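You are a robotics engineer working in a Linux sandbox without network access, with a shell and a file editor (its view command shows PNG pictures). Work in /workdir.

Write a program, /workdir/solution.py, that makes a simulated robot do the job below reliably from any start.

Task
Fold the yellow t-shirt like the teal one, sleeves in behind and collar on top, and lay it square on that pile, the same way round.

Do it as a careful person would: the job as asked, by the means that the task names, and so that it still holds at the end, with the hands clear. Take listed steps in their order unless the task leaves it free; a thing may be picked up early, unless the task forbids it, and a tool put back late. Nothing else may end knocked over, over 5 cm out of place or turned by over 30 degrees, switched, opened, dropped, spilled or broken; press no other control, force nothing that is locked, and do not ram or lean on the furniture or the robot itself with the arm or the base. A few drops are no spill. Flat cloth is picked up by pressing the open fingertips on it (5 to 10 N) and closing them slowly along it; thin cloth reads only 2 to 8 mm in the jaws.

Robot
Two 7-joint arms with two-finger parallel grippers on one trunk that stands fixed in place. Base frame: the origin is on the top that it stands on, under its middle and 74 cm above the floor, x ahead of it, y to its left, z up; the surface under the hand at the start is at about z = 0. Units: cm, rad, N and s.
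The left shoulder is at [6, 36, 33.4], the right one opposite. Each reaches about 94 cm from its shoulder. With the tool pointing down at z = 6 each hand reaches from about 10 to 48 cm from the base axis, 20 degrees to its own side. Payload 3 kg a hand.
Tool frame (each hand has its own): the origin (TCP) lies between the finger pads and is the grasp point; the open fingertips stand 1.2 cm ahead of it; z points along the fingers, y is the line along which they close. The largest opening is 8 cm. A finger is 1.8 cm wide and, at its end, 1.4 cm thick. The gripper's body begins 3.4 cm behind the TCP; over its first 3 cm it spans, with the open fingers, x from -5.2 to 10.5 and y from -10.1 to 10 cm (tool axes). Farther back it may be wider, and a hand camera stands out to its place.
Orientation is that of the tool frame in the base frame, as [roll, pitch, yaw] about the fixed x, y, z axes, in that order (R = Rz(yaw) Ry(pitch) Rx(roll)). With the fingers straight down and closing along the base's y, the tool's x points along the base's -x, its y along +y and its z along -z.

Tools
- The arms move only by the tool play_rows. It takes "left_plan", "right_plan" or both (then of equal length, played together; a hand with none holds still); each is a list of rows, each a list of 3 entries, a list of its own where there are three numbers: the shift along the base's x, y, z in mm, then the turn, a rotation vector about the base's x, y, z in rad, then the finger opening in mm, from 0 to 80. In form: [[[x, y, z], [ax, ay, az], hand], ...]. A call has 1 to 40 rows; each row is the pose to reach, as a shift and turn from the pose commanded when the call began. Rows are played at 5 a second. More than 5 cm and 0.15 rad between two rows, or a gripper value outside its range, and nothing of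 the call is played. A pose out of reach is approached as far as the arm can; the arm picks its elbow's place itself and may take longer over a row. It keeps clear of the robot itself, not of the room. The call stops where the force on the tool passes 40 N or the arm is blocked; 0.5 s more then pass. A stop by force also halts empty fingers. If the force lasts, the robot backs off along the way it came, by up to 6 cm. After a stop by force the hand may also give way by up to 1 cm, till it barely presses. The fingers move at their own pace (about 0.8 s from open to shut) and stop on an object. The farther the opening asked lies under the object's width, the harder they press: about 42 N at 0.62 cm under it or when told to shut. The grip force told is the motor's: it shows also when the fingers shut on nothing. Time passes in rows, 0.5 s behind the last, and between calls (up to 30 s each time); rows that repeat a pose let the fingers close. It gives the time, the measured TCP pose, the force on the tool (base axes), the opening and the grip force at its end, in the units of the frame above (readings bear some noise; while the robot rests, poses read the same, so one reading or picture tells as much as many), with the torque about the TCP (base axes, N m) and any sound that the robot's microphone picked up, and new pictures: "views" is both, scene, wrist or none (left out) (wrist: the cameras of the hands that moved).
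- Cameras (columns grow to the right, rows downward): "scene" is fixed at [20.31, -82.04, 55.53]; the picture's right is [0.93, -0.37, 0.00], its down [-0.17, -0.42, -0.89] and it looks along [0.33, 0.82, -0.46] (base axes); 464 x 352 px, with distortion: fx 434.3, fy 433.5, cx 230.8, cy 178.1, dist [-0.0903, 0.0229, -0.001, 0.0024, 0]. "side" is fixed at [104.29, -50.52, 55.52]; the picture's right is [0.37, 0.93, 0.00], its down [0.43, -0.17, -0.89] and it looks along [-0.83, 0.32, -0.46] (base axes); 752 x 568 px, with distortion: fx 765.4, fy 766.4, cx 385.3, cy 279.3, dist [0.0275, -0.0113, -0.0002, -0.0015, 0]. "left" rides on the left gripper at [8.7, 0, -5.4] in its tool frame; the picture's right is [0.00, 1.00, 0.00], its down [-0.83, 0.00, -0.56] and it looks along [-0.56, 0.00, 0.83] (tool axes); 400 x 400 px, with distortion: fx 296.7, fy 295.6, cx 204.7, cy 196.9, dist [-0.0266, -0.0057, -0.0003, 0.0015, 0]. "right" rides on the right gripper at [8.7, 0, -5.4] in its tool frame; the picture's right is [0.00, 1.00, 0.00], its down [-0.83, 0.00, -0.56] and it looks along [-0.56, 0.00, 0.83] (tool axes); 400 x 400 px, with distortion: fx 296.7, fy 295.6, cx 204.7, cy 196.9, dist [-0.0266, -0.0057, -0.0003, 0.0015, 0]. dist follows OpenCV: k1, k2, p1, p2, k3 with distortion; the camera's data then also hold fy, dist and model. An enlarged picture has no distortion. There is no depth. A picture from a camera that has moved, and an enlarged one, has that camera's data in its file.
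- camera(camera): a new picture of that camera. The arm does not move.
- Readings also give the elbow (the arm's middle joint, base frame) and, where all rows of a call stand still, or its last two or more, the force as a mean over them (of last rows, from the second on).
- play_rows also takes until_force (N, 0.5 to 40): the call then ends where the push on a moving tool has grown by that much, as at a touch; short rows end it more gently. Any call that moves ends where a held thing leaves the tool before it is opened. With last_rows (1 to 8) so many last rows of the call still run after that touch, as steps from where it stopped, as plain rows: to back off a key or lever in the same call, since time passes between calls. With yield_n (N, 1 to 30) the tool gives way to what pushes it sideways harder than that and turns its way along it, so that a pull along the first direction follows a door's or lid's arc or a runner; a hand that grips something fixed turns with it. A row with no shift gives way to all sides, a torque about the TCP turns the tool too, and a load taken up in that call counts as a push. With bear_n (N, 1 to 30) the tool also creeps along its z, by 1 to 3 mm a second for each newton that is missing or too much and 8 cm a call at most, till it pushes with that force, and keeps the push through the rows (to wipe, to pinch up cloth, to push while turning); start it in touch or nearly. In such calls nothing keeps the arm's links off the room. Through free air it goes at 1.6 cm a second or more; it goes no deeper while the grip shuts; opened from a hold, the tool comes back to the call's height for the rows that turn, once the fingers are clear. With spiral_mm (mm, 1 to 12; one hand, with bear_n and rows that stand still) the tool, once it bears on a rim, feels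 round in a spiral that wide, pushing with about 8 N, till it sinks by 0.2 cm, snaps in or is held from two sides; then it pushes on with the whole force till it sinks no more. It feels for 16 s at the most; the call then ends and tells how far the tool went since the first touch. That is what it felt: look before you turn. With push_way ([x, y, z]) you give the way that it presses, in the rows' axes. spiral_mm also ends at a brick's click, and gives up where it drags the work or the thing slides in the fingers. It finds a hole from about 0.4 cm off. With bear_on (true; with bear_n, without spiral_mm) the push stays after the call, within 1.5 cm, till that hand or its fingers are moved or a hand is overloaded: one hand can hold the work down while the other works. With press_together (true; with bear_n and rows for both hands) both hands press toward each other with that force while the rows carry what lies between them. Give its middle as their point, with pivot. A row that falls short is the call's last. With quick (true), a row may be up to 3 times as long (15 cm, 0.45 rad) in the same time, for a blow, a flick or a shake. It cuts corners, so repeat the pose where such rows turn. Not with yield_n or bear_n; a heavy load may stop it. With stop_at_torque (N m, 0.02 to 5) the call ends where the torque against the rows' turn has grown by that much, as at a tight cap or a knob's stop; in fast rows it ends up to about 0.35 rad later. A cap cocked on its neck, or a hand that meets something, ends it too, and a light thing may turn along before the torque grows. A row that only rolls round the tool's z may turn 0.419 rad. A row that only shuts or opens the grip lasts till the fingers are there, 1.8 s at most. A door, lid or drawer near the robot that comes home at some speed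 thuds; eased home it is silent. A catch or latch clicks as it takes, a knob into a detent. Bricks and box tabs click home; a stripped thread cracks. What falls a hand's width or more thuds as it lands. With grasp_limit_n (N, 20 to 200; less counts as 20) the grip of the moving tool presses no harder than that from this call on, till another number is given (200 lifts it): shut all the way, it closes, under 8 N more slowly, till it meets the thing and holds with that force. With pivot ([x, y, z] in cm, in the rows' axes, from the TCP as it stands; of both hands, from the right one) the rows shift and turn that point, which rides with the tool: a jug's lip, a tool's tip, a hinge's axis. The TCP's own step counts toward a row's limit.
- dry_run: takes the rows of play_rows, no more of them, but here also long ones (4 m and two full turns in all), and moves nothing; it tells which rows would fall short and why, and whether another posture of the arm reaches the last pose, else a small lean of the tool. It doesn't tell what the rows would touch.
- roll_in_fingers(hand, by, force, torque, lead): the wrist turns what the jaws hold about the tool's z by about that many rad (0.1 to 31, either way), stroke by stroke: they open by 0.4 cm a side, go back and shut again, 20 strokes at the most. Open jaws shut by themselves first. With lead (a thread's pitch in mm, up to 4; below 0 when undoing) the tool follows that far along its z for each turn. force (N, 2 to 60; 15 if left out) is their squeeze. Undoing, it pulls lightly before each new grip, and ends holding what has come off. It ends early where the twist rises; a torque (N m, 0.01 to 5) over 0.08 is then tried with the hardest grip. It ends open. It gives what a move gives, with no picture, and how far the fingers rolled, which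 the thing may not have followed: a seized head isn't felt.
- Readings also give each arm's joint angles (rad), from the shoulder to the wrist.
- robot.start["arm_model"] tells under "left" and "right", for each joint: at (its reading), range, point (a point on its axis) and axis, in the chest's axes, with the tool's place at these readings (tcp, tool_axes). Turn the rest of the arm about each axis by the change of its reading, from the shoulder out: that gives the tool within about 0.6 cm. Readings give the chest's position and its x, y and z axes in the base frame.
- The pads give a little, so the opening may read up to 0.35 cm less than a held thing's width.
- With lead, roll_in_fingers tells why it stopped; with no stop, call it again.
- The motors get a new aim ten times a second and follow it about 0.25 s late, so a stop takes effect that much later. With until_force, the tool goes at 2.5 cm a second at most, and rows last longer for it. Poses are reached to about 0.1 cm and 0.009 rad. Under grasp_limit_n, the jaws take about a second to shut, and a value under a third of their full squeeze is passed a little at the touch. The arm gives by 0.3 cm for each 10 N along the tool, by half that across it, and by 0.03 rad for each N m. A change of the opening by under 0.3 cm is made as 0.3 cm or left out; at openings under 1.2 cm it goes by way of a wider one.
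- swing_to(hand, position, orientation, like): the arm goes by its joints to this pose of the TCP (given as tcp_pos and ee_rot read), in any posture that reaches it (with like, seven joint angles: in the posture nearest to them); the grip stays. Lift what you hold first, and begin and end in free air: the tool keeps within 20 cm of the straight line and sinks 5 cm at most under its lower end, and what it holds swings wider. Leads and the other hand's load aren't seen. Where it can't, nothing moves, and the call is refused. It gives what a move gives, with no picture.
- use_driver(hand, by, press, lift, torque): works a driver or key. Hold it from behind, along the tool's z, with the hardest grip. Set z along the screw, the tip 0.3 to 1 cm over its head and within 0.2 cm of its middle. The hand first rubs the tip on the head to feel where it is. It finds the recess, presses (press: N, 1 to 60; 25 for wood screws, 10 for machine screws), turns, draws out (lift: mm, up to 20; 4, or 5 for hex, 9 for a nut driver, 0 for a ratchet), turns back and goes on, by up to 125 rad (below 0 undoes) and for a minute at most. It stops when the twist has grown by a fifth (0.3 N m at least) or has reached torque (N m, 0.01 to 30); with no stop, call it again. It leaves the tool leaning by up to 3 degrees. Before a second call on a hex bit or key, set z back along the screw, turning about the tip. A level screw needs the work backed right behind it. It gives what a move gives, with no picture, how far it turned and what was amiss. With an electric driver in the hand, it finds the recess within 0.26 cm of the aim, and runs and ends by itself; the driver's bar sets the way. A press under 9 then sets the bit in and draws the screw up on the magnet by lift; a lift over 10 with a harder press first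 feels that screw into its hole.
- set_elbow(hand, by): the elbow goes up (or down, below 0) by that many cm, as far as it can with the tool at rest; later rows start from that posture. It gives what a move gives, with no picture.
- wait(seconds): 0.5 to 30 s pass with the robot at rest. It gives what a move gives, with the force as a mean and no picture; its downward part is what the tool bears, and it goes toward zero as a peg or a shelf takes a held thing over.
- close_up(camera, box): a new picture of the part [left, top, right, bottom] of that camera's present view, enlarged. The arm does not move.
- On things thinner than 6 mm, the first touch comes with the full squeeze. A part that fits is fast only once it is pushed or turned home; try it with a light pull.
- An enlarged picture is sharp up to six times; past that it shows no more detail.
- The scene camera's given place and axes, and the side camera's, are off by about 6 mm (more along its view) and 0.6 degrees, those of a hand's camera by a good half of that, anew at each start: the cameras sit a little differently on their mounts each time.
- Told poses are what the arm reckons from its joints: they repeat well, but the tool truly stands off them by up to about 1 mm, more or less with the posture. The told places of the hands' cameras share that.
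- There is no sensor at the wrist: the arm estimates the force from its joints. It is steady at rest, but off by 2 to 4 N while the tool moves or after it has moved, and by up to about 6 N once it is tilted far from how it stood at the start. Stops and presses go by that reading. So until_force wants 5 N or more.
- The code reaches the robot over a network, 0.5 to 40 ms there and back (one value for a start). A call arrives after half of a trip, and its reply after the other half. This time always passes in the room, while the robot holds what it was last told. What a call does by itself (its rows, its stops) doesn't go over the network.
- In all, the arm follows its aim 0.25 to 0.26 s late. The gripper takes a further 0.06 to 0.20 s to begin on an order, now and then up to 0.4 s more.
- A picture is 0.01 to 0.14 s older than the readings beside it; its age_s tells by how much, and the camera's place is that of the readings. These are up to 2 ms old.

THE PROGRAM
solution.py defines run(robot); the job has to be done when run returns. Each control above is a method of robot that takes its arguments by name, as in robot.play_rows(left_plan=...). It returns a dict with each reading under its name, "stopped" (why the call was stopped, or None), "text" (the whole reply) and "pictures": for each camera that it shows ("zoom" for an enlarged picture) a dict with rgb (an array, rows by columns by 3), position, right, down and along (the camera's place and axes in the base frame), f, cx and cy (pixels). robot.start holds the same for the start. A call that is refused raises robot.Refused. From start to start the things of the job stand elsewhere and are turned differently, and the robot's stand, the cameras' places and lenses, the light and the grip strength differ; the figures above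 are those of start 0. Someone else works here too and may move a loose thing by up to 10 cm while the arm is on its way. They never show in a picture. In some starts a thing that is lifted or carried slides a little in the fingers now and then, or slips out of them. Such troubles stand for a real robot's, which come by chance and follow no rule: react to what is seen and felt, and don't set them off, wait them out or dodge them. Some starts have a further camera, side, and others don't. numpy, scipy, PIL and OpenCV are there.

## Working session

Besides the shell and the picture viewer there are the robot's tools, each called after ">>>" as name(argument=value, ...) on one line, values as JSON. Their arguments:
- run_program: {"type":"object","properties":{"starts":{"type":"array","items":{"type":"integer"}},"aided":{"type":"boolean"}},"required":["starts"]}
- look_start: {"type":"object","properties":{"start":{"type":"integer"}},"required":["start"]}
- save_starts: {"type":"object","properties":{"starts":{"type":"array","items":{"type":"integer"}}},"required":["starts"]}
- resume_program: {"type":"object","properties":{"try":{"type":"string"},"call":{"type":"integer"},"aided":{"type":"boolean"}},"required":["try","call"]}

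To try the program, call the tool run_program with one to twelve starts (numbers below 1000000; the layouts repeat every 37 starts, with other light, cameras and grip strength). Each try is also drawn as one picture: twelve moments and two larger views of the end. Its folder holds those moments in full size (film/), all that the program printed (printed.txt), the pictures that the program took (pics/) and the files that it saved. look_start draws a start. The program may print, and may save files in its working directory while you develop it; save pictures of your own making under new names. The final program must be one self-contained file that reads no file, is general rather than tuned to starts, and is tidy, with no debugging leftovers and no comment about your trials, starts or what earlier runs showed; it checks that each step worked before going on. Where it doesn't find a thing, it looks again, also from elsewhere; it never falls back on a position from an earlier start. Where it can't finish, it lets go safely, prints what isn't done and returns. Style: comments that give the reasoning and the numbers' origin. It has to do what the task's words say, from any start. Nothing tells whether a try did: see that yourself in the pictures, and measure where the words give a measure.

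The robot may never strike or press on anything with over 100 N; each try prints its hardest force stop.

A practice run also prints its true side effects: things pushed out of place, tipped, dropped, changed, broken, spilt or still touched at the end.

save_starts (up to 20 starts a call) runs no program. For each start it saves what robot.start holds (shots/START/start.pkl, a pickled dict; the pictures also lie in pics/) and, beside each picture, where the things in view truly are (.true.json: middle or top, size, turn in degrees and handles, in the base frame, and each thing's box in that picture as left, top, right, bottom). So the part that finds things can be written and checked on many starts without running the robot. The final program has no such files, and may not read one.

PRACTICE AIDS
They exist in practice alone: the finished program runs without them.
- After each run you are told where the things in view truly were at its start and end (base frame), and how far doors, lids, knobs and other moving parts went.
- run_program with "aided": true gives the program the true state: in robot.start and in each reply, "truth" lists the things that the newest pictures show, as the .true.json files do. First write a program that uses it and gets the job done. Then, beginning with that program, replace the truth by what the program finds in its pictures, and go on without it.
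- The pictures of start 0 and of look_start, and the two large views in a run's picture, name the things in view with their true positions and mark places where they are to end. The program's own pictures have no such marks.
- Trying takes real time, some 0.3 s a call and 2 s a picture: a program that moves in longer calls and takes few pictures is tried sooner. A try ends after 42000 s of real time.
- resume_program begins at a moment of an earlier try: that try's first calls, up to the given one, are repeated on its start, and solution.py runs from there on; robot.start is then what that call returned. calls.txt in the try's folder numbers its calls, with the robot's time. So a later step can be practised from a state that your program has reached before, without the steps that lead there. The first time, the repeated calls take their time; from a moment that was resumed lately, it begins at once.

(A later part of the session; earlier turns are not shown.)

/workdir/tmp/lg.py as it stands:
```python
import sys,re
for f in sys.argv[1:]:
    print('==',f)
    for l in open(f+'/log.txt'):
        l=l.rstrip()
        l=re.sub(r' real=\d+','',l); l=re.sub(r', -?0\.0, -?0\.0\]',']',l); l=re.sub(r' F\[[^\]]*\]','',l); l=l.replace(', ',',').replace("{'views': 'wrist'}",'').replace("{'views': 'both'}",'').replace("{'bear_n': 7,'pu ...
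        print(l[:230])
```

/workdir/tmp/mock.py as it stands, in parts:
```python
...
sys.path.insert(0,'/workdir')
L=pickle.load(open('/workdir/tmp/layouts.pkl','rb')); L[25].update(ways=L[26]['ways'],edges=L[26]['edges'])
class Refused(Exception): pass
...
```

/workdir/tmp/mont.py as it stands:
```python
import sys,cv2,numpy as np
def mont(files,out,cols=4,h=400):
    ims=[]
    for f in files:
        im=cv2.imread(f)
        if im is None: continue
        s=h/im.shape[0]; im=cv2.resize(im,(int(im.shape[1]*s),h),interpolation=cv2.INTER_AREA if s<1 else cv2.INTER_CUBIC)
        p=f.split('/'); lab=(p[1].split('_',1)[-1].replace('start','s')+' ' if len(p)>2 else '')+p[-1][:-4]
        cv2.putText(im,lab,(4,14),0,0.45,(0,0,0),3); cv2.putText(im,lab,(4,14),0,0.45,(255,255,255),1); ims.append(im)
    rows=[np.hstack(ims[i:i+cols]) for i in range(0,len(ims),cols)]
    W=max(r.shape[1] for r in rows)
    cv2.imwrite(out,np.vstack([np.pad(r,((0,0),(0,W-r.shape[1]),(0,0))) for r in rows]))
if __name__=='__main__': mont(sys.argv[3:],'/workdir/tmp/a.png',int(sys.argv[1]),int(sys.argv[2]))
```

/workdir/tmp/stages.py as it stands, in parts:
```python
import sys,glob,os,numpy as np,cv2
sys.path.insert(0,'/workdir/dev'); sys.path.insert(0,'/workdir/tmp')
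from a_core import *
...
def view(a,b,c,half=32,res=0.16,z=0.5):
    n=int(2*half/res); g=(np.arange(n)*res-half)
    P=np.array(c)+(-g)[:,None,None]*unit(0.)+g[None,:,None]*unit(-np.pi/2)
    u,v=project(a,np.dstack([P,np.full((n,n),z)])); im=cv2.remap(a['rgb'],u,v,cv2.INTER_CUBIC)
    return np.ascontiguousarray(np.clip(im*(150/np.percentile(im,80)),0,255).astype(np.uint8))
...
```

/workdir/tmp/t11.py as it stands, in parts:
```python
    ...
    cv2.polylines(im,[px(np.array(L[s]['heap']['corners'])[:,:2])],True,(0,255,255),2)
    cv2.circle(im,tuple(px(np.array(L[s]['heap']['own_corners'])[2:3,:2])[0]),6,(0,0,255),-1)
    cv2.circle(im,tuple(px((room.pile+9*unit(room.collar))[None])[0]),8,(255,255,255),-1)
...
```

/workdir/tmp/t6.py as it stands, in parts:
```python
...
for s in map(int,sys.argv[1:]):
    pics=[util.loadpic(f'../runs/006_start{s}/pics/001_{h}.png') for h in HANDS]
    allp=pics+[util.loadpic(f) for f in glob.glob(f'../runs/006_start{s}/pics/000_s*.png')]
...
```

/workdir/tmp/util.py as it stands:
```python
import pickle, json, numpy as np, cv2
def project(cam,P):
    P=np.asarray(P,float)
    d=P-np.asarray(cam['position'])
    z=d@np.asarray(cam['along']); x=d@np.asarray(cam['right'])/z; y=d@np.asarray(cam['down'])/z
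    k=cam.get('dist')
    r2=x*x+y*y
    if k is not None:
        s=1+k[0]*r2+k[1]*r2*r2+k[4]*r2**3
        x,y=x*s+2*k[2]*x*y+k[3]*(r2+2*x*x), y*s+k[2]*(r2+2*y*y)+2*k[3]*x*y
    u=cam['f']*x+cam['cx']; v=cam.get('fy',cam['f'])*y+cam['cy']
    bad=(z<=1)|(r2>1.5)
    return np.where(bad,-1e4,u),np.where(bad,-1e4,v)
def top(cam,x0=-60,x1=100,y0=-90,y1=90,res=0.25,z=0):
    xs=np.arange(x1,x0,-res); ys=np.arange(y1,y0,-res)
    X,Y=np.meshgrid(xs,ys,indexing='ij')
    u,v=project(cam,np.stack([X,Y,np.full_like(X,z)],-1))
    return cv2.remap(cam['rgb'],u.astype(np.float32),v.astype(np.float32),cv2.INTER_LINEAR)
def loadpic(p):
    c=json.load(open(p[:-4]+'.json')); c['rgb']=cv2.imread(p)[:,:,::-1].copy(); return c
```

View /workdir/tmp/a.png

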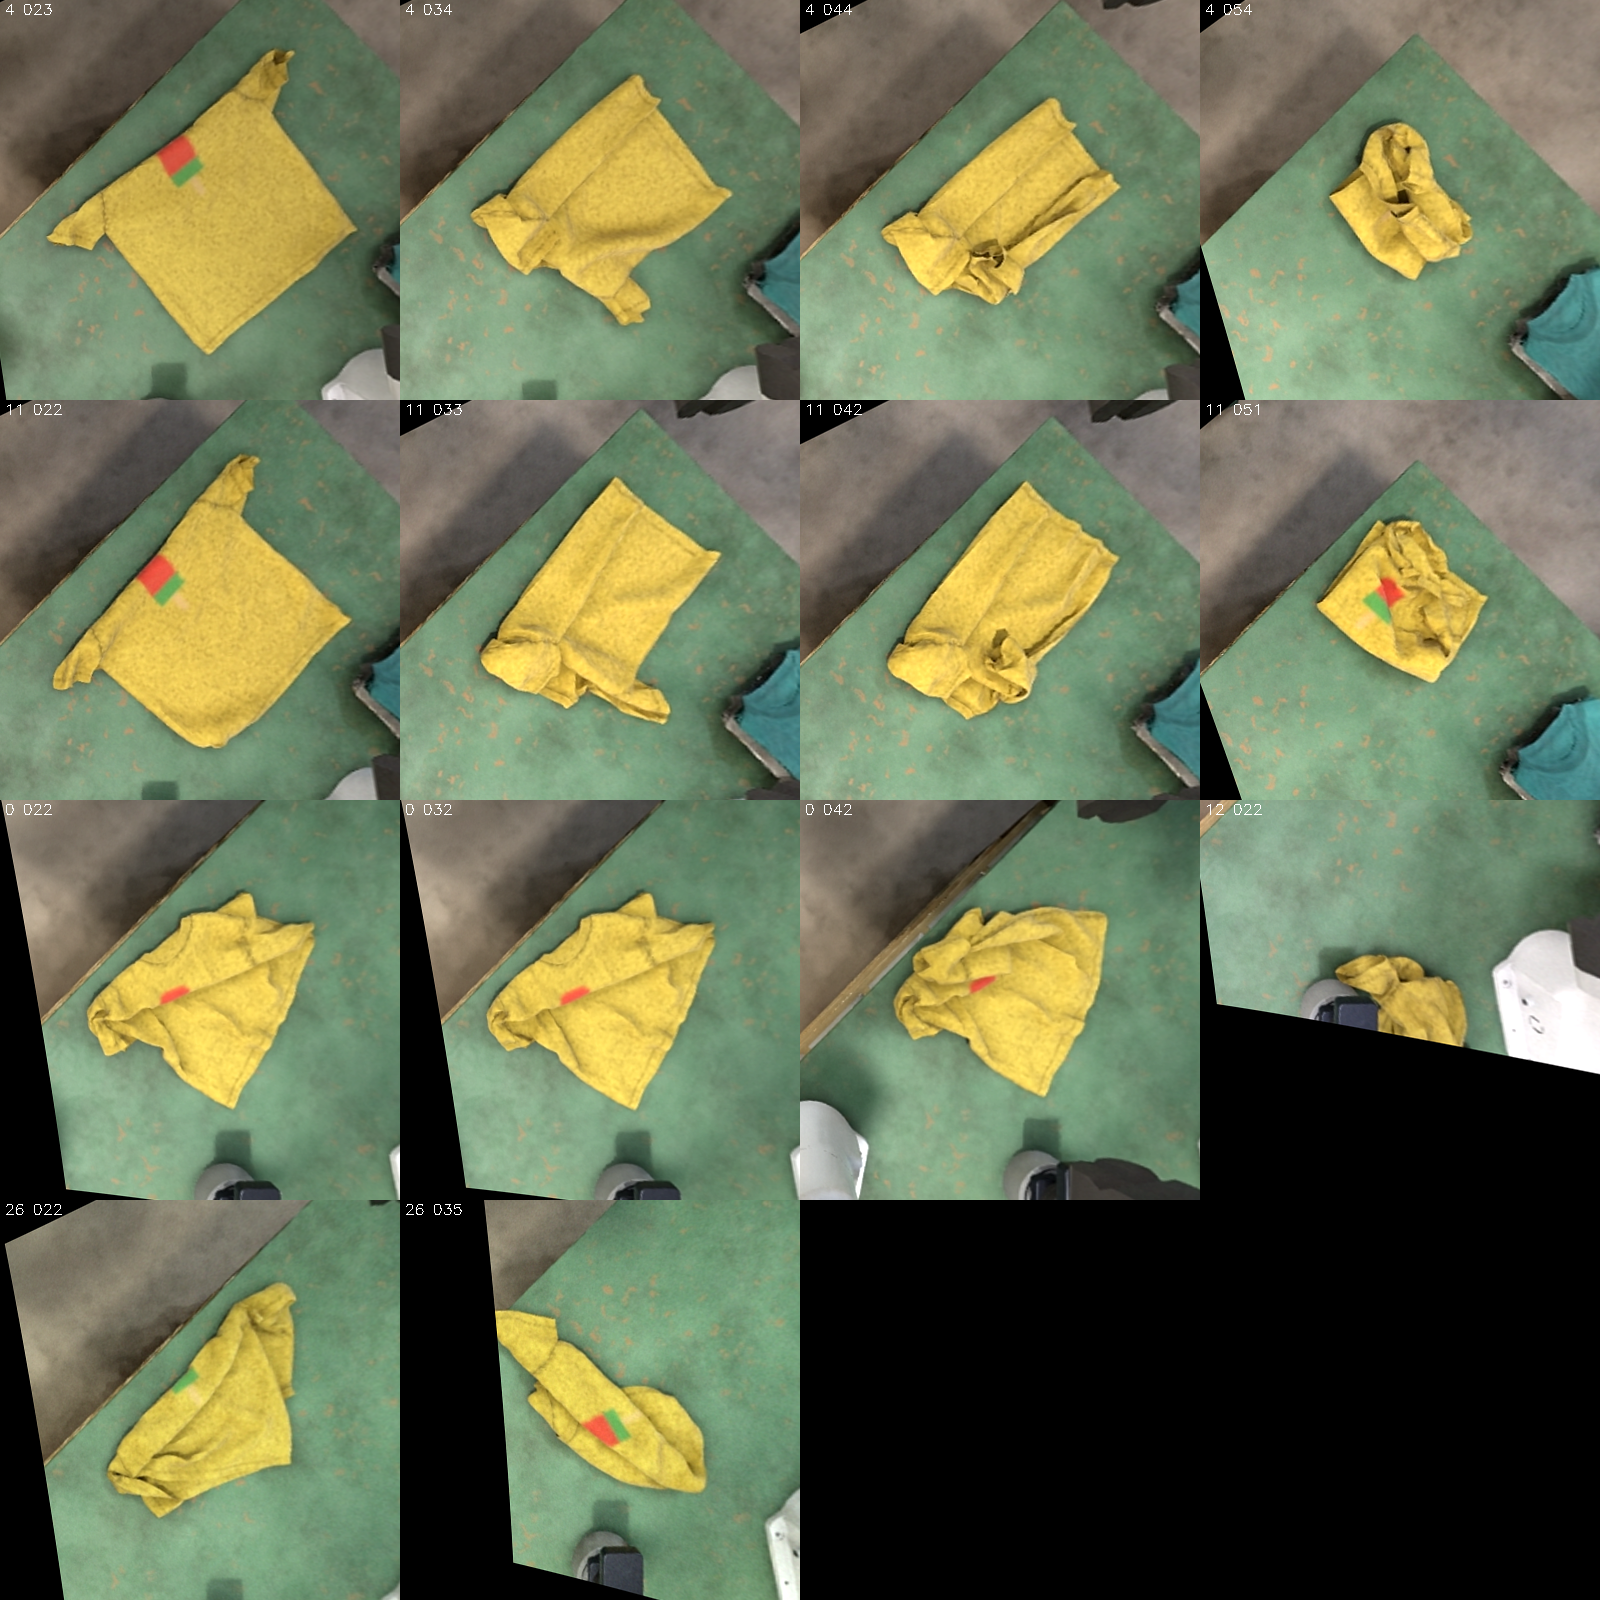

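```bash
cd /workdir; cat > tmp/t12.py <<'E'
import sys,glob,os,re,numpy as np,cv2
sys.path.insert(0,'/workdir/dev'); sys.path.insert(0,'/workdir/tmp')
from a_core import *
import util,stages
ims=[]
for d in sorted(glob.glob('runs/010_start*')):
    fs=sorted(glob.glob(d+'/pics/*.png')); f=[x for x in fs if int(os.path.basename(x)[:3])>1][0]
    l=[x for x in open(d+'/log.txt') if x.startswith('CONE')]
    if not l: continue
    c=np.array(eval(l[0].split('TRUTH')[1].split('neck')[0])); p=util.loadpic(f)
    im=stages.view(p,p,c[3,:2]*0.8+c[2,:2]*0.2,half=20,res=0.1)
    for q,n in zip(c,['H2','H1','S1','S2']):
        v=(q[:2]-(c[3,:2]*0.8+c[2,:2]*0.2)); px=(int(200-v[1]*10),int(200-v[0]*10)); cv2.circle(im,px,3,(255,0,0),-1); cv2.putText(im,n,(px[0]+5,px[1]),0,0.4,(0,0,255))
    cv2.putText(im,d.split('_')[1],(4,14),0,0.5,(255,255,255)); ims.append(im)
ims+=[0*ims[0]]*(-len(ims)%4)
cv2.imwrite('tmp/a.png',np.vstack([np.hstack(ims[i:i+4]) for i in range(0,len(ims),4)])[:,:,::-1])
E
python3 tmp/t12.py
```

```text
(no output)
```

View /workdir/tmp/a.png

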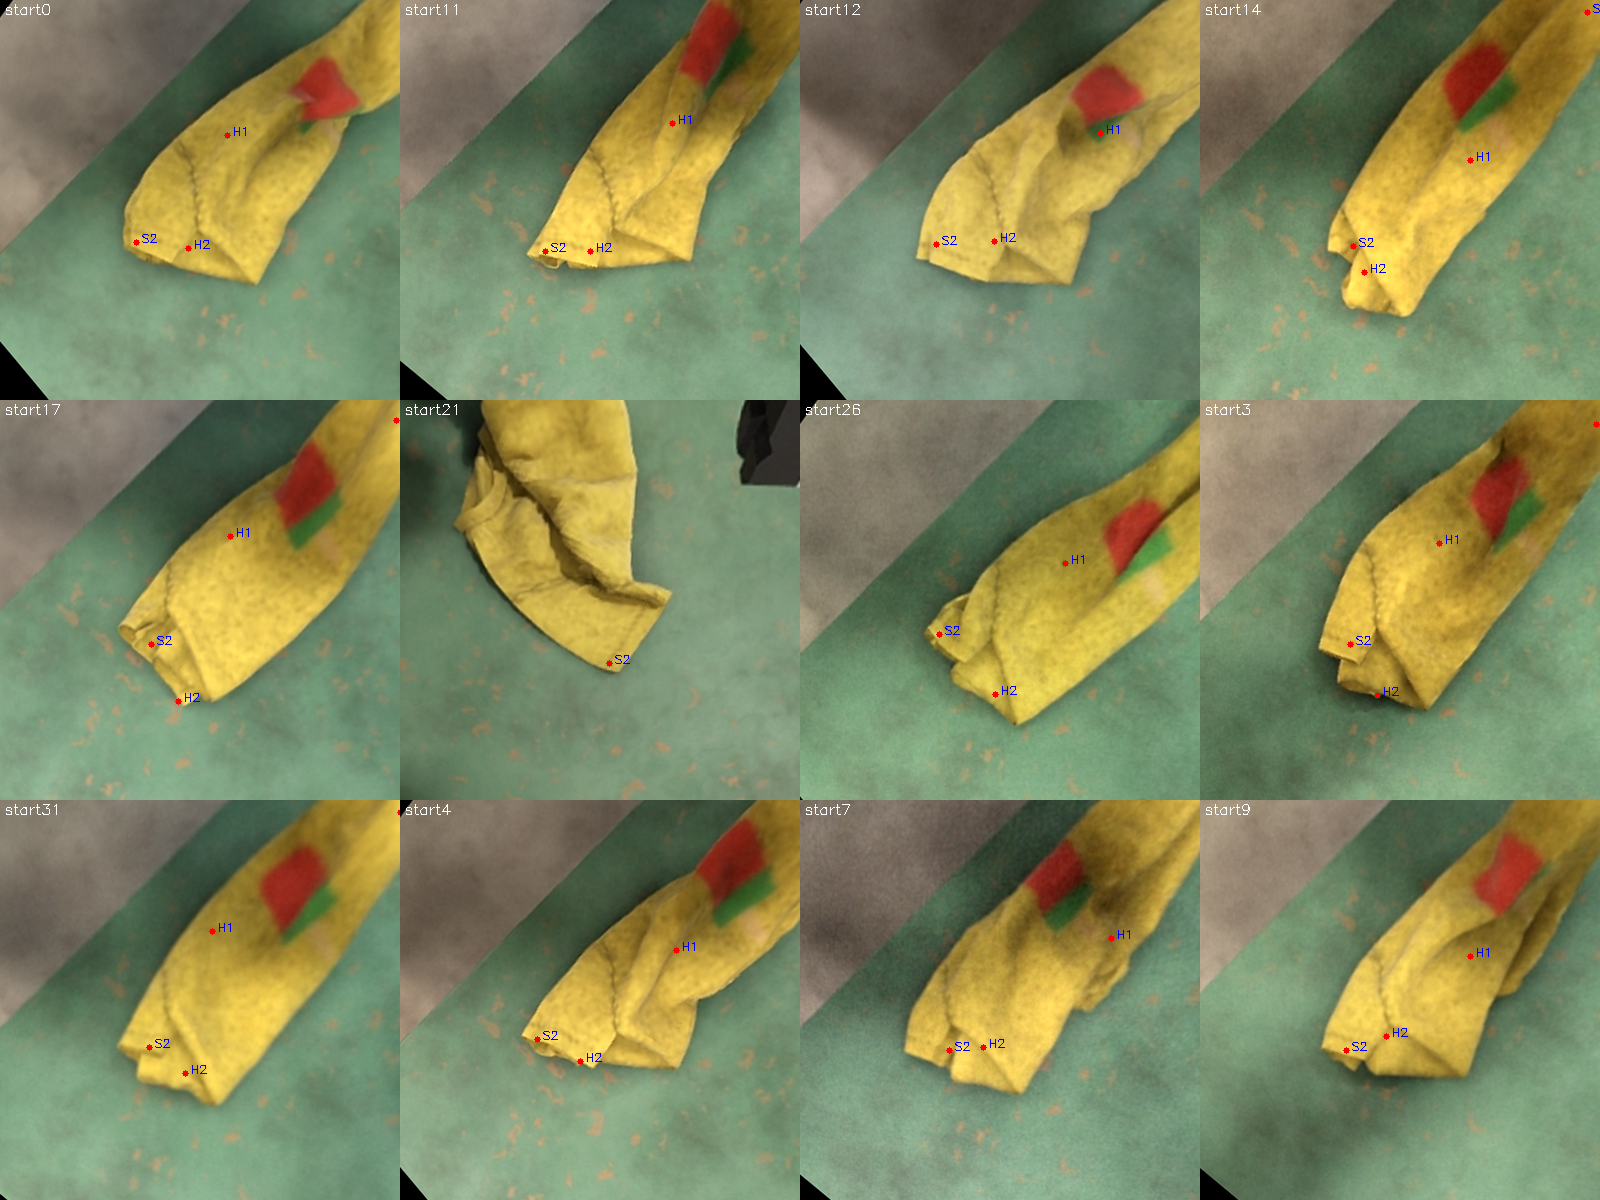

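```bash
cd /workdir; for s in 21 17 0 14; do python3 tmp/lg.py runs/010_start$s | sed -n 2,11p; done; python3 tmp/mont.py 4 420 $(for s in 21 17 0 14; do ls runs/010_start$s/pics/*.png | awk -F/ '{n=substr($4,1,3)+0; if(n>1){print; exit}}'; done) $(ls runs/010_start4/film/* | head -4) $(ls runs/010_start21/film/* | head -4)
```

```text
 TRUTH [[28.0,13.6,0.2],[23.4,21.6,0.2],[19.9,23.6,0.1],[27.4,6.9,0.1]] neck [11.3,14.1,0.2] open 0.21 top 7.3
m1 t=2.7 rows=10 l:[38.0,24.0,63.1,0.0,-0.5,-0.0] w8.01 r:[38.0,-24.0,63.1,-0.0,-0.5,0.0] w8.01 
second 1 opening 22
berth 0.6 [38. -2.] 0 -1 holder left
m2 t=12.3 rows=17 l:[20.2,21.9,1.9,-1.4,-0.1,0.6] w3.45 r:[32.0,-48.0,42.0,0.8] w8.01
m3 t=14.0 rows=4 l:[20.2,21.9,1.9,-1.4,-0.1,0.5] w0.3 BEAR
m4 t=22.1 rows=38 l:[57.0,-1.9,15.9,-3.1] w0.3
m5 t=25.5 rows=13 r:[19.4,-2.0,37.9,0.0,-0.2,0.0] w8.01 
CONE TRUTH [[56.6,-4.0,0.2],[58.0,-1.1,9.6],[59.5,-3.8,11.1],[27.6,-8.5,0.1]] neck [47.2,5.5,0.2] open 0.29 top 17.8
   dry 12 right hand would fall short: row 3,4,5,6,7,8,9,10,11,12 (row 3: the arm would meet the other arm; short by 3.6 cm and 0.087 rad; no clear posture reaches the last pose from here; it does with the tool turned by [0.14,0.4
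 TRUTH [[36.7,-22.2,0.2],[45.1,-25.9,0.2],[49.1,-25.4,0.1],[33.1,-16.5,0.1]] neck [50.3,-12.6,0.2] open 0.21 top 7.3
m1 t=3.1 rows=12 l:[38.1,24.0,63.1,-0.0,-0.5,-0.0] w8.0 r:[38.0,-24.0,63.1,0.0,-0.5,-0.0] w8.0 
second 3 opening 30
berth 0.51 [38. -6.] 140 1 holder right
m2 t=14.1 rows=25 l:[32.0,48.0,42.0,-0.8] w8.0 r:[48.5,-24.7,1.8,2.4] w3.55
m3 t=16.4 rows=4 r:[48.4,-24.7,1.5,2.4] w0.31 BEAR
m4 t=23.1 rows=30 r:[52.4,-18.3,21.8,2.4] w0.31
m5 t=26.1 rows=12 l:[23.7,6.0,37.8,-0.7,-0.2,0.1] w8.0 
CONE TRUTH [[24.6,3.3,0.2],[41.1,-1.9,0.6],[52.7,-18.5,20.4],[30.3,6.0,0.1]] neck [42.8,-12.1,0.6] open 0.27 top 22.2
m6 t=28.8 rows=10 l:[31.2,5.2,1.9,-0.7] w3.43
 TRUTH [[40.4,-26.3,0.2],[47.5,-32.2,0.2],[51.5,-32.9,0.1],[38.7,-19.8,0.1]] neck [56.3,-21.0,0.2] open 0.21 top 7.3
m1 t=2.9 rows=10 l:[38.0,24.0,63.1,0.0,-0.5,-0.0] w8.01 r:[38.0,-24.0,63.1,0.0,-0.5,-0.0] w8.01 
second 1 opening 30
berth 0.94 [40. -4.] 310 -1 holder right
m2 t=13.1 rows=22 l:[32.1,47.9,42.0,-0.8] w8.01 r:[51.0,-32.1,1.8,2.1] w3.54
m3 t=15.4 rows=4 r:[51.0,-32.0,1.5,2.1] w0.33 BEAR
m4 t=22.4 rows=32 r:[52.2,-18.6,15.8,2.3] w0.33
m5 t=25.1 rows=10 l:[28.0,10.3,37.9,-0.9,-0.1,0.2] w8.01 
CONE TRUTH [[30.6,7.5,0.2],[41.9,3.6,0.6],[52.5,-18.9,14.3],[31.2,12.7,0.1]] neck [43.1,-5.3,0.1] open 0.28 top 16.1
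m6 t=28.2 rows=13 l:[41.8,2.4,2.2,-0.9] w3.48 ERR0.5
 TRUTH [[38.1,-21.2,0.2],[44.9,-27.4,0.2],[48.9,-28.2,0.1],[36.6,-14.6,0.1]] neck [54.2,-16.5,0.2] open 0.2 top 7.3
m1 t=2.7 rows=10 l:[38.1,24.0,63.1,0.0,-0.5,-0.0] w8.0 r:[38.0,-24.0,63.1,0.0,-0.5,-0.0] w8.0 
second 0 opening 30
berth 0.29 [40. -6.] 140 1 holder right
m2 t=12.9 rows=22 l:[32.0,48.0,42.0,-0.8] w8.0 r:[48.4,-27.4,1.8,2.0] w3.52
m3 t=19.1 rows=4 r:[48.6,-27.2,1.5,2.0] w0.51 BEAR
m4 t=26.4 rows=30 r:[54.4,-18.2,21.8,2.4] w0.42
m5 t=29.5 rows=12 l:[25.6,6.0,37.9,-0.7,-0.2,0.1] w8.0 
CONE TRUTH [[28.7,3.6,0.2],[39.9,-7.0,0.3],[54.7,-18.7,20.2],[31.3,4.7,0.1]] neck [46.0,-10.3,1.3] open 0.26 top 22.1
m6 t=32.1 rows=10 l:[29.8,2.8,2.0,-0.7] w3.49
```

View /workdir/tmp/a.png

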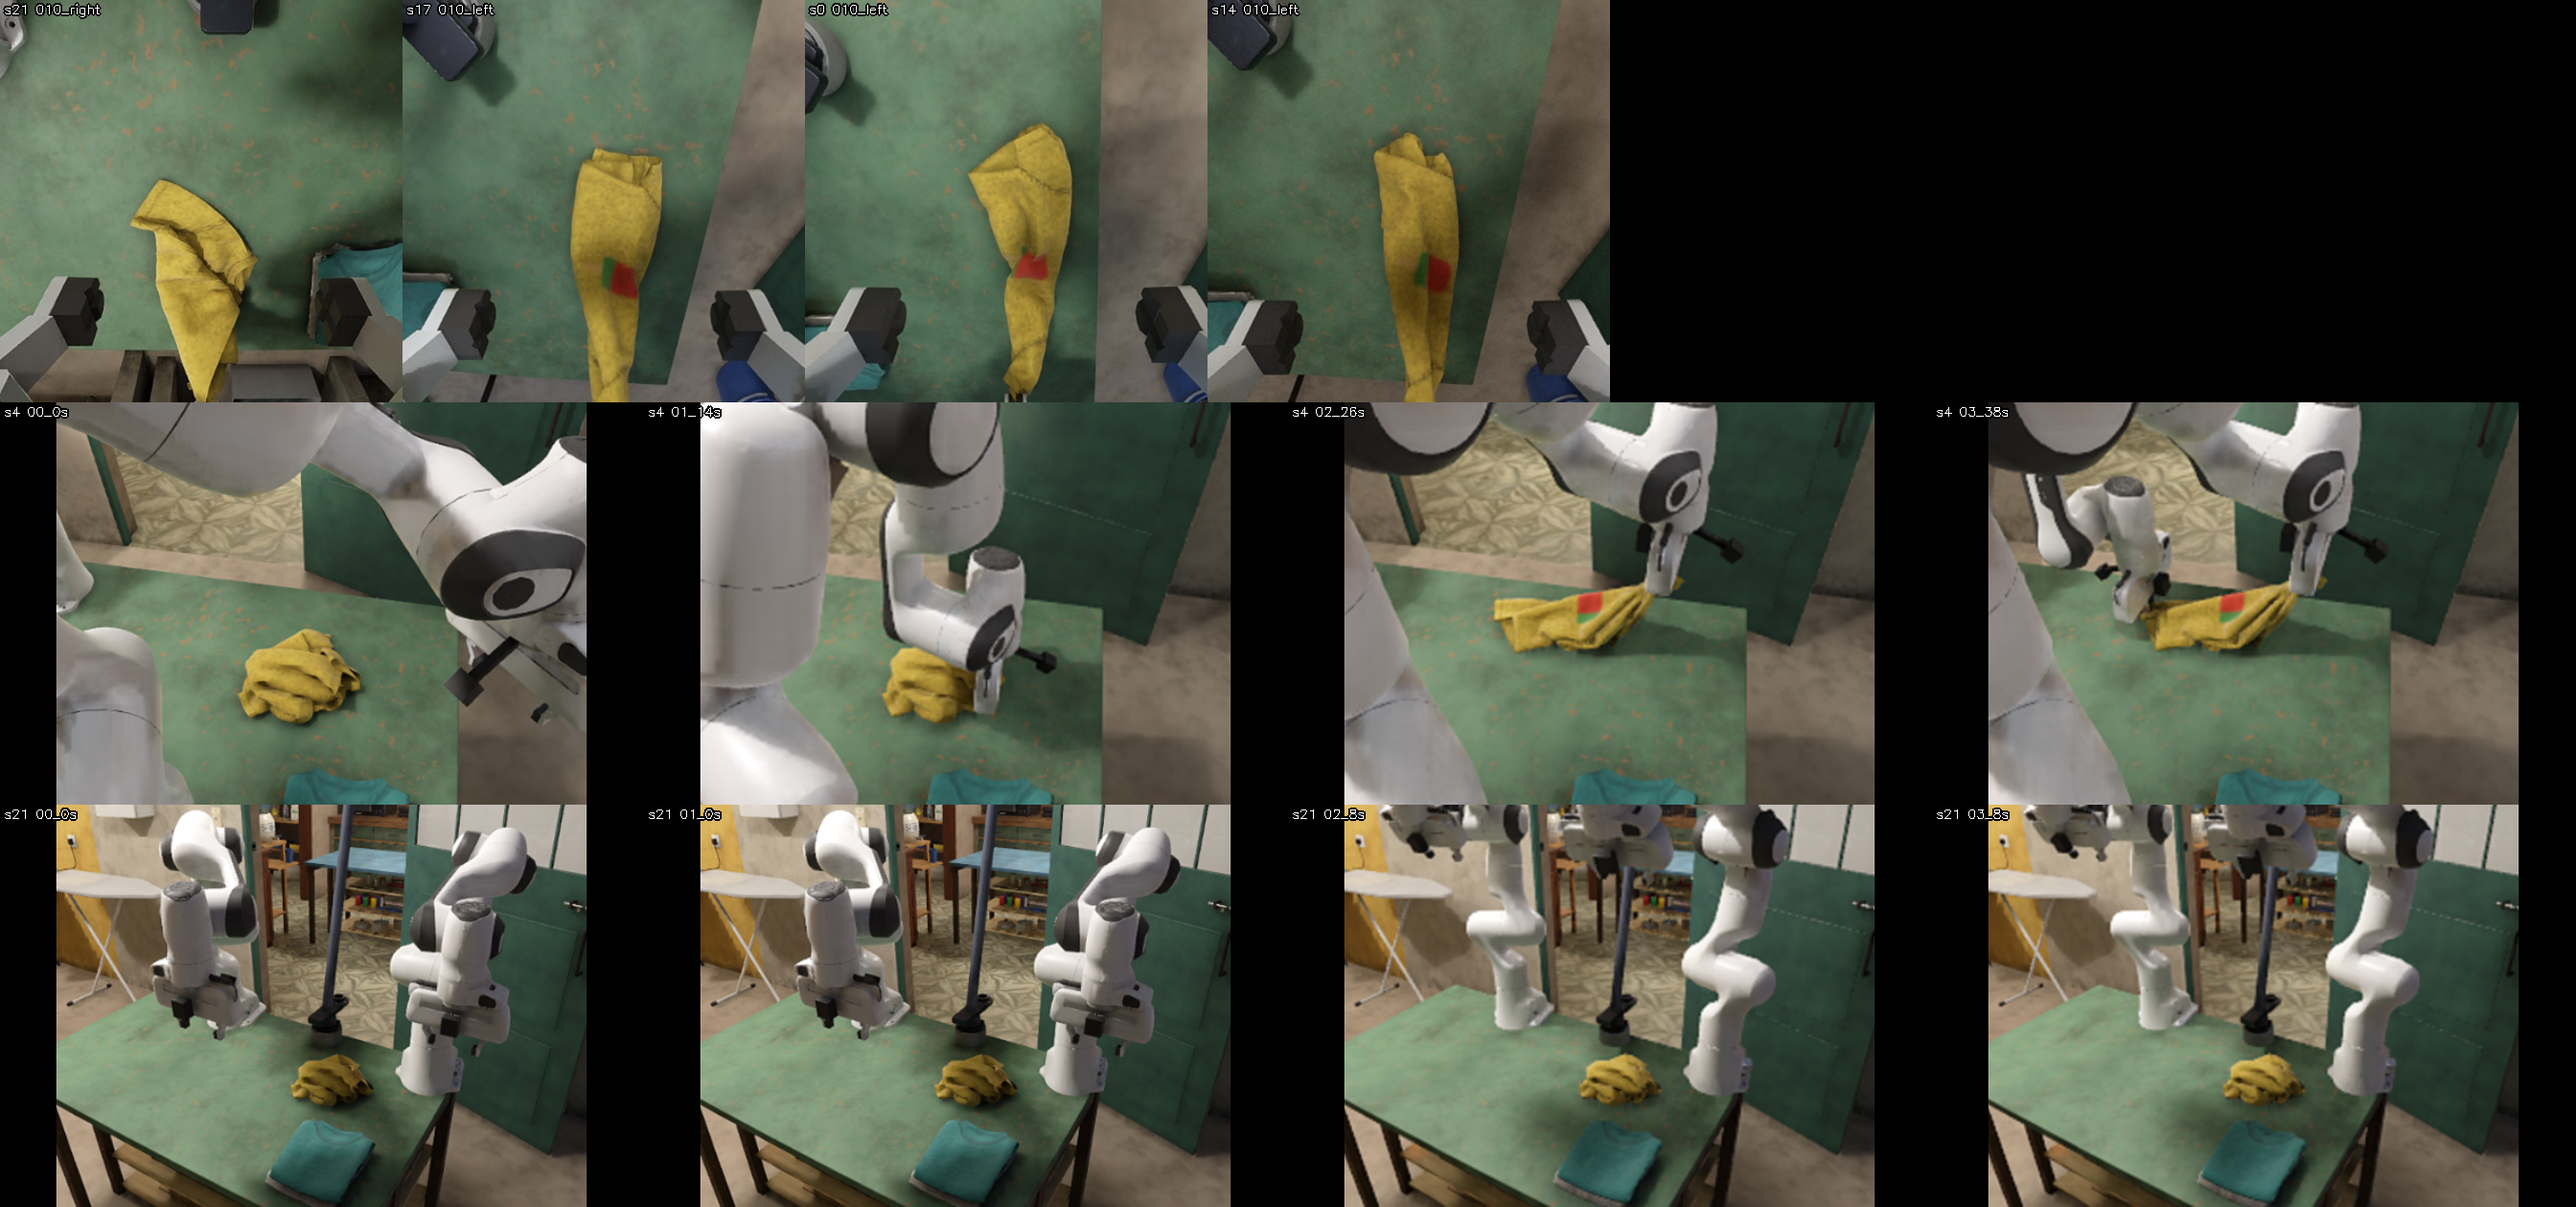

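```bash
cd /workdir; cat > tmp/t13.py <<'E'
import sys,glob,os,re,pickle,numpy as np,cv2
sys.path.insert(0,'/workdir/dev'); sys.path.insert(0,'/workdir/tmp')
from a_core import *
import util,stages
L=pickle.load(open('tmp/layouts.pkl','rb'))
ims=[]
for s in (2,4,21,6):
    d=f'runs/006_start{s}'; l=L[s]
    for h in ('left','right'):
        p=util.loadpic(d+f'/pics/001_{h}.png'); c0=np.array(l['heap']['centre'][:2])
        im=stages.view(p,p,c0,half=18,res=0.09)
        for q,n in zip(np.array(l['heap']['own_corners']),['H2','H1','S1','S2']):
            v=(q[:2]-c0)/0.09; px=(int(200-v[1]),int(200-v[0])); cv2.circle(im,px,2,(255,0,0),-1); cv2.putText(im,n,(px[0]+5,px[1]),0,0.4,(0,0,255))
        cv2.putText(im,f'{s} {h}',(4,14),0,0.5,(255,255,255)); ims.append(im)
    for h in ('left','right'):
        p=util.loadpic(d+f'/pics/001_{h}.png'); ims.append(stages.view(p,p,l['pile'],half=18,res=0.09,z=4))
cv2.imwrite('tmp/a.png',np.vstack([np.hstack(ims[i:i+4]) for i in range(0,len(ims),4)])[:,:,::-1])
E
python3 tmp/t13.py; cat shots/4/pics/000_right.true.json 2>/dev/null | head -c 2500; ls shots/4 shots/4/pics
```

```text
{"time_s": 0.0, "things": [{"name": "yellow t-shirt", "centre": [37.7, -17.4, 2.8], "corners": [[45.3, -25.6, 1.1], [48.9, -11.5, 0.7], [30.3, -10.7, 3.8], [25.9, -19.5, 1.3]], "top_z": 7.3, "own_corners": [[32.4, -21.1, 0.2], [40.9, -24.4, 0.2], [44.9, -23.8, 0.1], [28.6, -15.6, 0.1]], "lies_open": 0.21, "neck": [45.6, -11.0, 0.2]}, {"name": "folded teal t-shirt", "centre": [26.1, -46.5, 3.1], "size": [18.9, 22.9, 2.1], "yaw": -44.0, "tilt": 0, "foot_top_z": [2.1, 4.2], "box": [234, -12, 275, 5]}, {"name": "folded white t-shirt", "centre": [25.8, -46.4, 1.0], "size": [18.9, 22.9, 2.1], "yaw": -47.0, "tilt": 0, "foot_top_z": [-0.2, 2.2]}]}shots/4:
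pics
start.pkl

shots/4/pics:
000_left.json
000_left.png
000_left.true.json
000_right.json
000_right.png
000_right.true.json
000_scene.json
000_scene.png
000_scene.true.json
000_side.json
000_side.png
000_side.true.json/workdir/tmp/stages.py:17: RuntimeWarning: divide by zero encountered in scalar divide
  return np.ascontiguousarray(np.clip(im*(150/np.percentile(im,80)),0,255).astype(np.uint8))
/workdir/tmp/stages.py:17: RuntimeWarning: invalid value encountered in multiply
  return np.ascontiguousarray(np.clip(im*(150/np.percentile(im,80)),0,255).astype(np.uint8))
/workdir/tmp/stages.py:17: RuntimeWarning: invalid value encountered in cast
  return np.ascontiguousarray(np.clip(im*(150/np.percentile(im,80)),0,255).astype(np.uint8))
```

View /workdir/tmp/a.png

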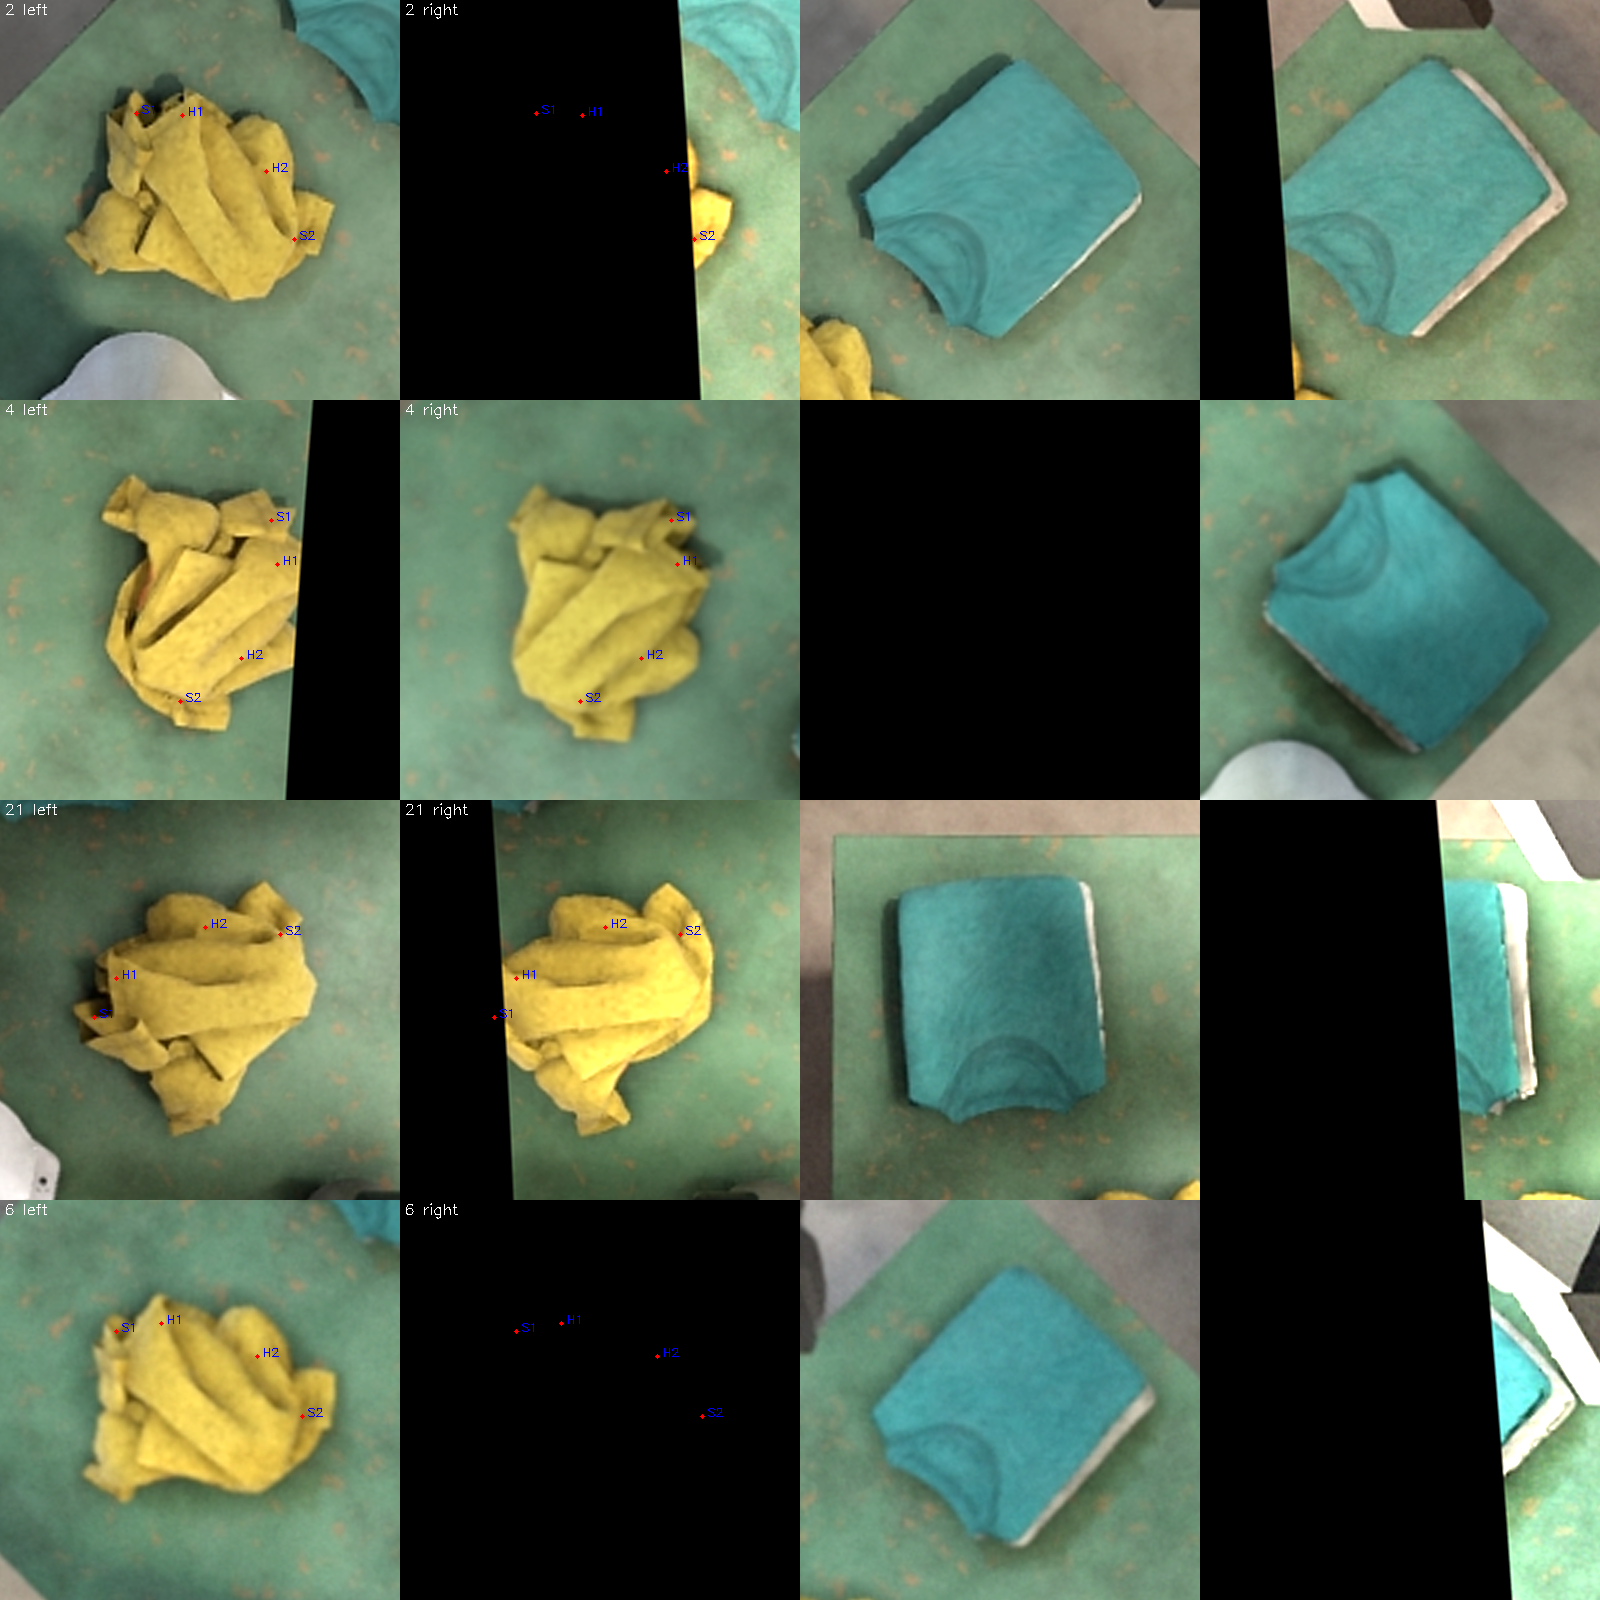

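```bash
cd /workdir; for s in 4 11 17 3 31 9 14 26; do echo "== $s"; python3 tmp/lg.py runs/010_start$s | grep -E "^second|CONE|HANG|^m7|^m8" | head -5| cut -c1-200; done; python3 tmp/mont.py 4 480 runs/008_start0/pics/00[3-9]_side.png runs/008_start4/pics/00[3-9]_side.png runs/008_start4/pics/00[3-9]_scene.png; ls runs/008_start4/pics/*.png | xargs -n1 basename | tr '\n' ' '
```

```text
== 4
second 3 opening 30
CONE TRUTH [[30.6,5.8,0.2],[41.7,-3.8,1.5],[52.3,-21.2,20.1],[32.8,10.1,0.1]] neck [44.7,-10.6,0.2] open 0.26 top 22.2
m7 t=37.9 rows=4 l:[33.4,9.0,1.9,-0.9] w0.64 BEAR
m8 t=42.3 rows=18 l:[0.7,-11.5,34.8,-0.4,-0.5,0.2] w0.36 r:[27.7,-44.3,35.0,2.3] w0.28 
HANG TRUTH [[2.4,-17.4,3.8],[22.7,-40.1,4.9],[28.1,-44.8,33.4],[-1.1,-10.7,33.6]] neck [13.5,-27.8,21.8] open 0.19 top 35.8
== 11
second 3 opening 22
CONE TRUTH [[28.8,4.1,0.1],[41.6,-4.1,0.2],[54.7,-18.6,20.2],[28.8,8.6,0.1]] neck [45.1,-8.7,0.7] open 0.26 top 22.2
m7 t=33.3 rows=4 l:[29.7,7.7,1.9,-0.7] w0.42 BEAR
m8 t=39.1 rows=18 l:[9.7,-11.1,32.5,-0.2,-0.3,0.1] w0.4 ERR10.6 r:[38.4,-40.2,35.4,1.9,0.1,-0.2] w0.32 ERR6.4 
HANG TRUTH [[12.2,-15.7,2.1],[35.0,-35.7,3.4],[38.6,-41.0,34.0],[8.0,-10.7,31.1]] neck [24.1,-26.4,20.2] open 0.19 top 36.0
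== 17
second 3 opening 30
CONE TRUTH [[24.6,3.3,0.2],[41.1,-1.9,0.6],[52.7,-18.5,20.4],[30.3,6.0,0.1]] neck [42.8,-12.1,0.6] open 0.27 top 22.2
m7 t=30.5 rows=4 l:[31.1,5.0,1.9,-0.7] w0.62 BEAR
m8 t=37.6 rows=18 l:[3.5,-15.8,34.0,-0.2,-0.5,0.1] w0.59 ERR4.2 r:[34.4,-42.6,35.1,1.9,0.1,-0.3] w0.31 ERR3.4  stopped in row 18 (left hand): the arm was blocked (arm near the other arm); the commande
HANG TRUTH [[-2.7,-16.5,29.7],[12.7,-22.0,24.3],[34.8,-43.4,33.9],[1.8,-15.4,32.6]] neck [20.0,-27.3,21.1] open 0.21 top 35.9
== 3
second 3 opening 22
CONE TRUTH [[27.7,3.4,0.2],[42.9,-2.8,0.4],[54.8,-18.5,20.2],[32.8,6.1,0.1]] neck [45.5,-9.3,1.1] open 0.28 top 22.1
m7 t=32.6 rows=4 l:[33.5,5.2,2.0,-0.7] w0.6 BEAR
m8 t=39.3 rows=18 l:[3.3,-17.6,34.7,-0.2,-0.5,0.1] w0.57 ERR1.3 r:[35.1,-44.3,35.1,1.9,0.2,-0.5] w0.33 ERR1.2 
HANG TRUTH [[-2.5,-15.8,31.0],[15.7,-29.3,13.6],[35.5,-45.4,33.8],[-1.0,-14.6,29.0]] neck [18.3,-30.8,22.2] open 0.19 top 36.2
== 31
second 0 opening 30
CONE TRUTH [[24.6,0.9,0.1],[38.8,-1.8,0.6],[50.7,-20.6,20.2],[27.2,4.5,0.1]] neck [42.9,-12.1,0.2] open 0.26 top 22.0
m7 t=33.6 rows=4 l:[25.6,0.1,1.9,-0.7] w0.59 BEAR
m8 t=38.0 rows=25 l:[9.2,-10.8,31.1,-0.2,-0.4,0.1] w0.55 ERR15.5 r:[39.4,-37.6,35.7,0.9] w0.39 ERR13.0 
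HANG TRUTH [[7.6,-11.5,28.5],[21.9,-22.8,12.9],[39.2,-37.6,34.2],[8.1,-9.3,16.2]] neck [26.6,-27.1,17.8] open 0.2 top 36.0
== 9
second 0 opening 22
CONE TRUTH [[28.9,4.0,0.2],[36.9,-4.4,0.2],[52.7,-18.6,20.0],[27.5,8.0,0.1]] neck [42.6,-9.5,0.3] open 0.28 top 22.0
m7 t=36.2 rows=4 l:[29.8,3.2,2.0,-0.7] w0.43 BEAR
m8 t=40.9 rows=26 l:[9.8,-10.4,32.0,-0.7,-0.4,0.3] w0.43 ERR13.5 r:[40.0,-37.5,35.5,0.9] w0.33 ERR10.7 
HANG TRUTH [[5.4,-6.9,26.6],[21.1,-26.0,12.7],[39.8,-37.6,33.9],[5.9,-7.0,22.1]] neck [24.9,-24.5,21.2] open 0.2 top 35.8
== 14
second 0 opening 30
CONE TRUTH [[28.7,3.6,0.2],[39.9,-7.0,0.3],[54.7,-18.7,20.2],[31.3,4.7,0.1]] neck [46.0,-10.3,1.3] open 0.26 top 22.1
m7 t=33.8 rows=4 l:[29.6,2.7,2.1,-0.7] w0.61 BEAR
m8 t=39.5 rows=17 l:[8.6,-11.4,32.5,-0.2,-0.3,0.1] w0.61 ERR10.0 r:[40.9,-39.3,35.4,1.9,0.0,-0.1] w0.38 ERR8.8 
HANG TRUTH [[1.8,-10.5,29.4],[19.2,-25.2,13.9],[41.0,-39.9,34.0],[6.8,-10.5,17.2]] neck [25.0,-27.9,19.0] open 0.18 top 35.8
== 26
second 0 opening 22
CONE TRUTH [[29.3,3.1,0.2],[42.4,-3.9,0.7],[52.3,-21.5,19.6],[35.3,8.7,0.1]] neck [45.5,-11.4,0.2] open 0.28 top 22.3
m7 t=34.7 rows=4 l:[30.2,2.2,1.9,-0.9] w0.61 BEAR
m8 t=38.6 rows=17 l:[-0.4,-10.2,34.9,-0.4,-0.5,0.2] w0.49 r:[28.8,-45.7,34.9,2.3] w0.34 
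HANG TRUTH [[-2.6,-10.0,33.7],[10.7,-26.9,14.9],[29.3,-46.1,32.7],[-1.3,-10.4,20.7]] neck [14.3,-29.7,21.5] open 0.21 top 35.9
000_left.png 000_right.png 000_scene.png 000_side.png 001_left.png 001_right.png 008_zoom.png 010_zoom.png 012_zoom.png 015_left.png 016_left.png 017_left.png 018_left.png 018_right.png 018_scene.png 019_left.png 019_right.png 019_scene.png 021_left.png 021_right.png 021_scene.png 022_zoom.png [ WARN:0@0.020] global loadsave.cpp:275 findDecoder imread_('runs/008_start0/pics/00[3-9]_side.png'): can't open/read file: check file path/integrity
[ WARN:0@0.020] global loadsave.cpp:275 findDecoder imread_('runs/008_start4/pics/00[3-9]_side.png'): can't open/read file: check file path/integrity
[ WARN:0@0.020] global loadsave.cpp:275 findDecoder imread_('runs/008_start4/pics/00[3-9]_scene.png'): can't open/read file: check file path/integrity
Traceback (most recent call last):
  File "/workdir/tmp/mont.py", line 13, in <module>
    if __name__=='__main__': mont(sys.argv[3:],'/workdir/tmp/a.png',int(sys.argv[1]),int(sys.argv[2]))
                             ~~~~^^^^^^^^^^^^^^^^^^^^^^^^^^^^^^^^^^^^^^^^^^^^^^^^^^^^^^^^^^^^^^^^^^^^^
  File "/workdir/tmp/mont.py", line 11, in mont
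    W=max(r.shape[1] for r in rows)
ValueError: max() iterable argument is empty
```

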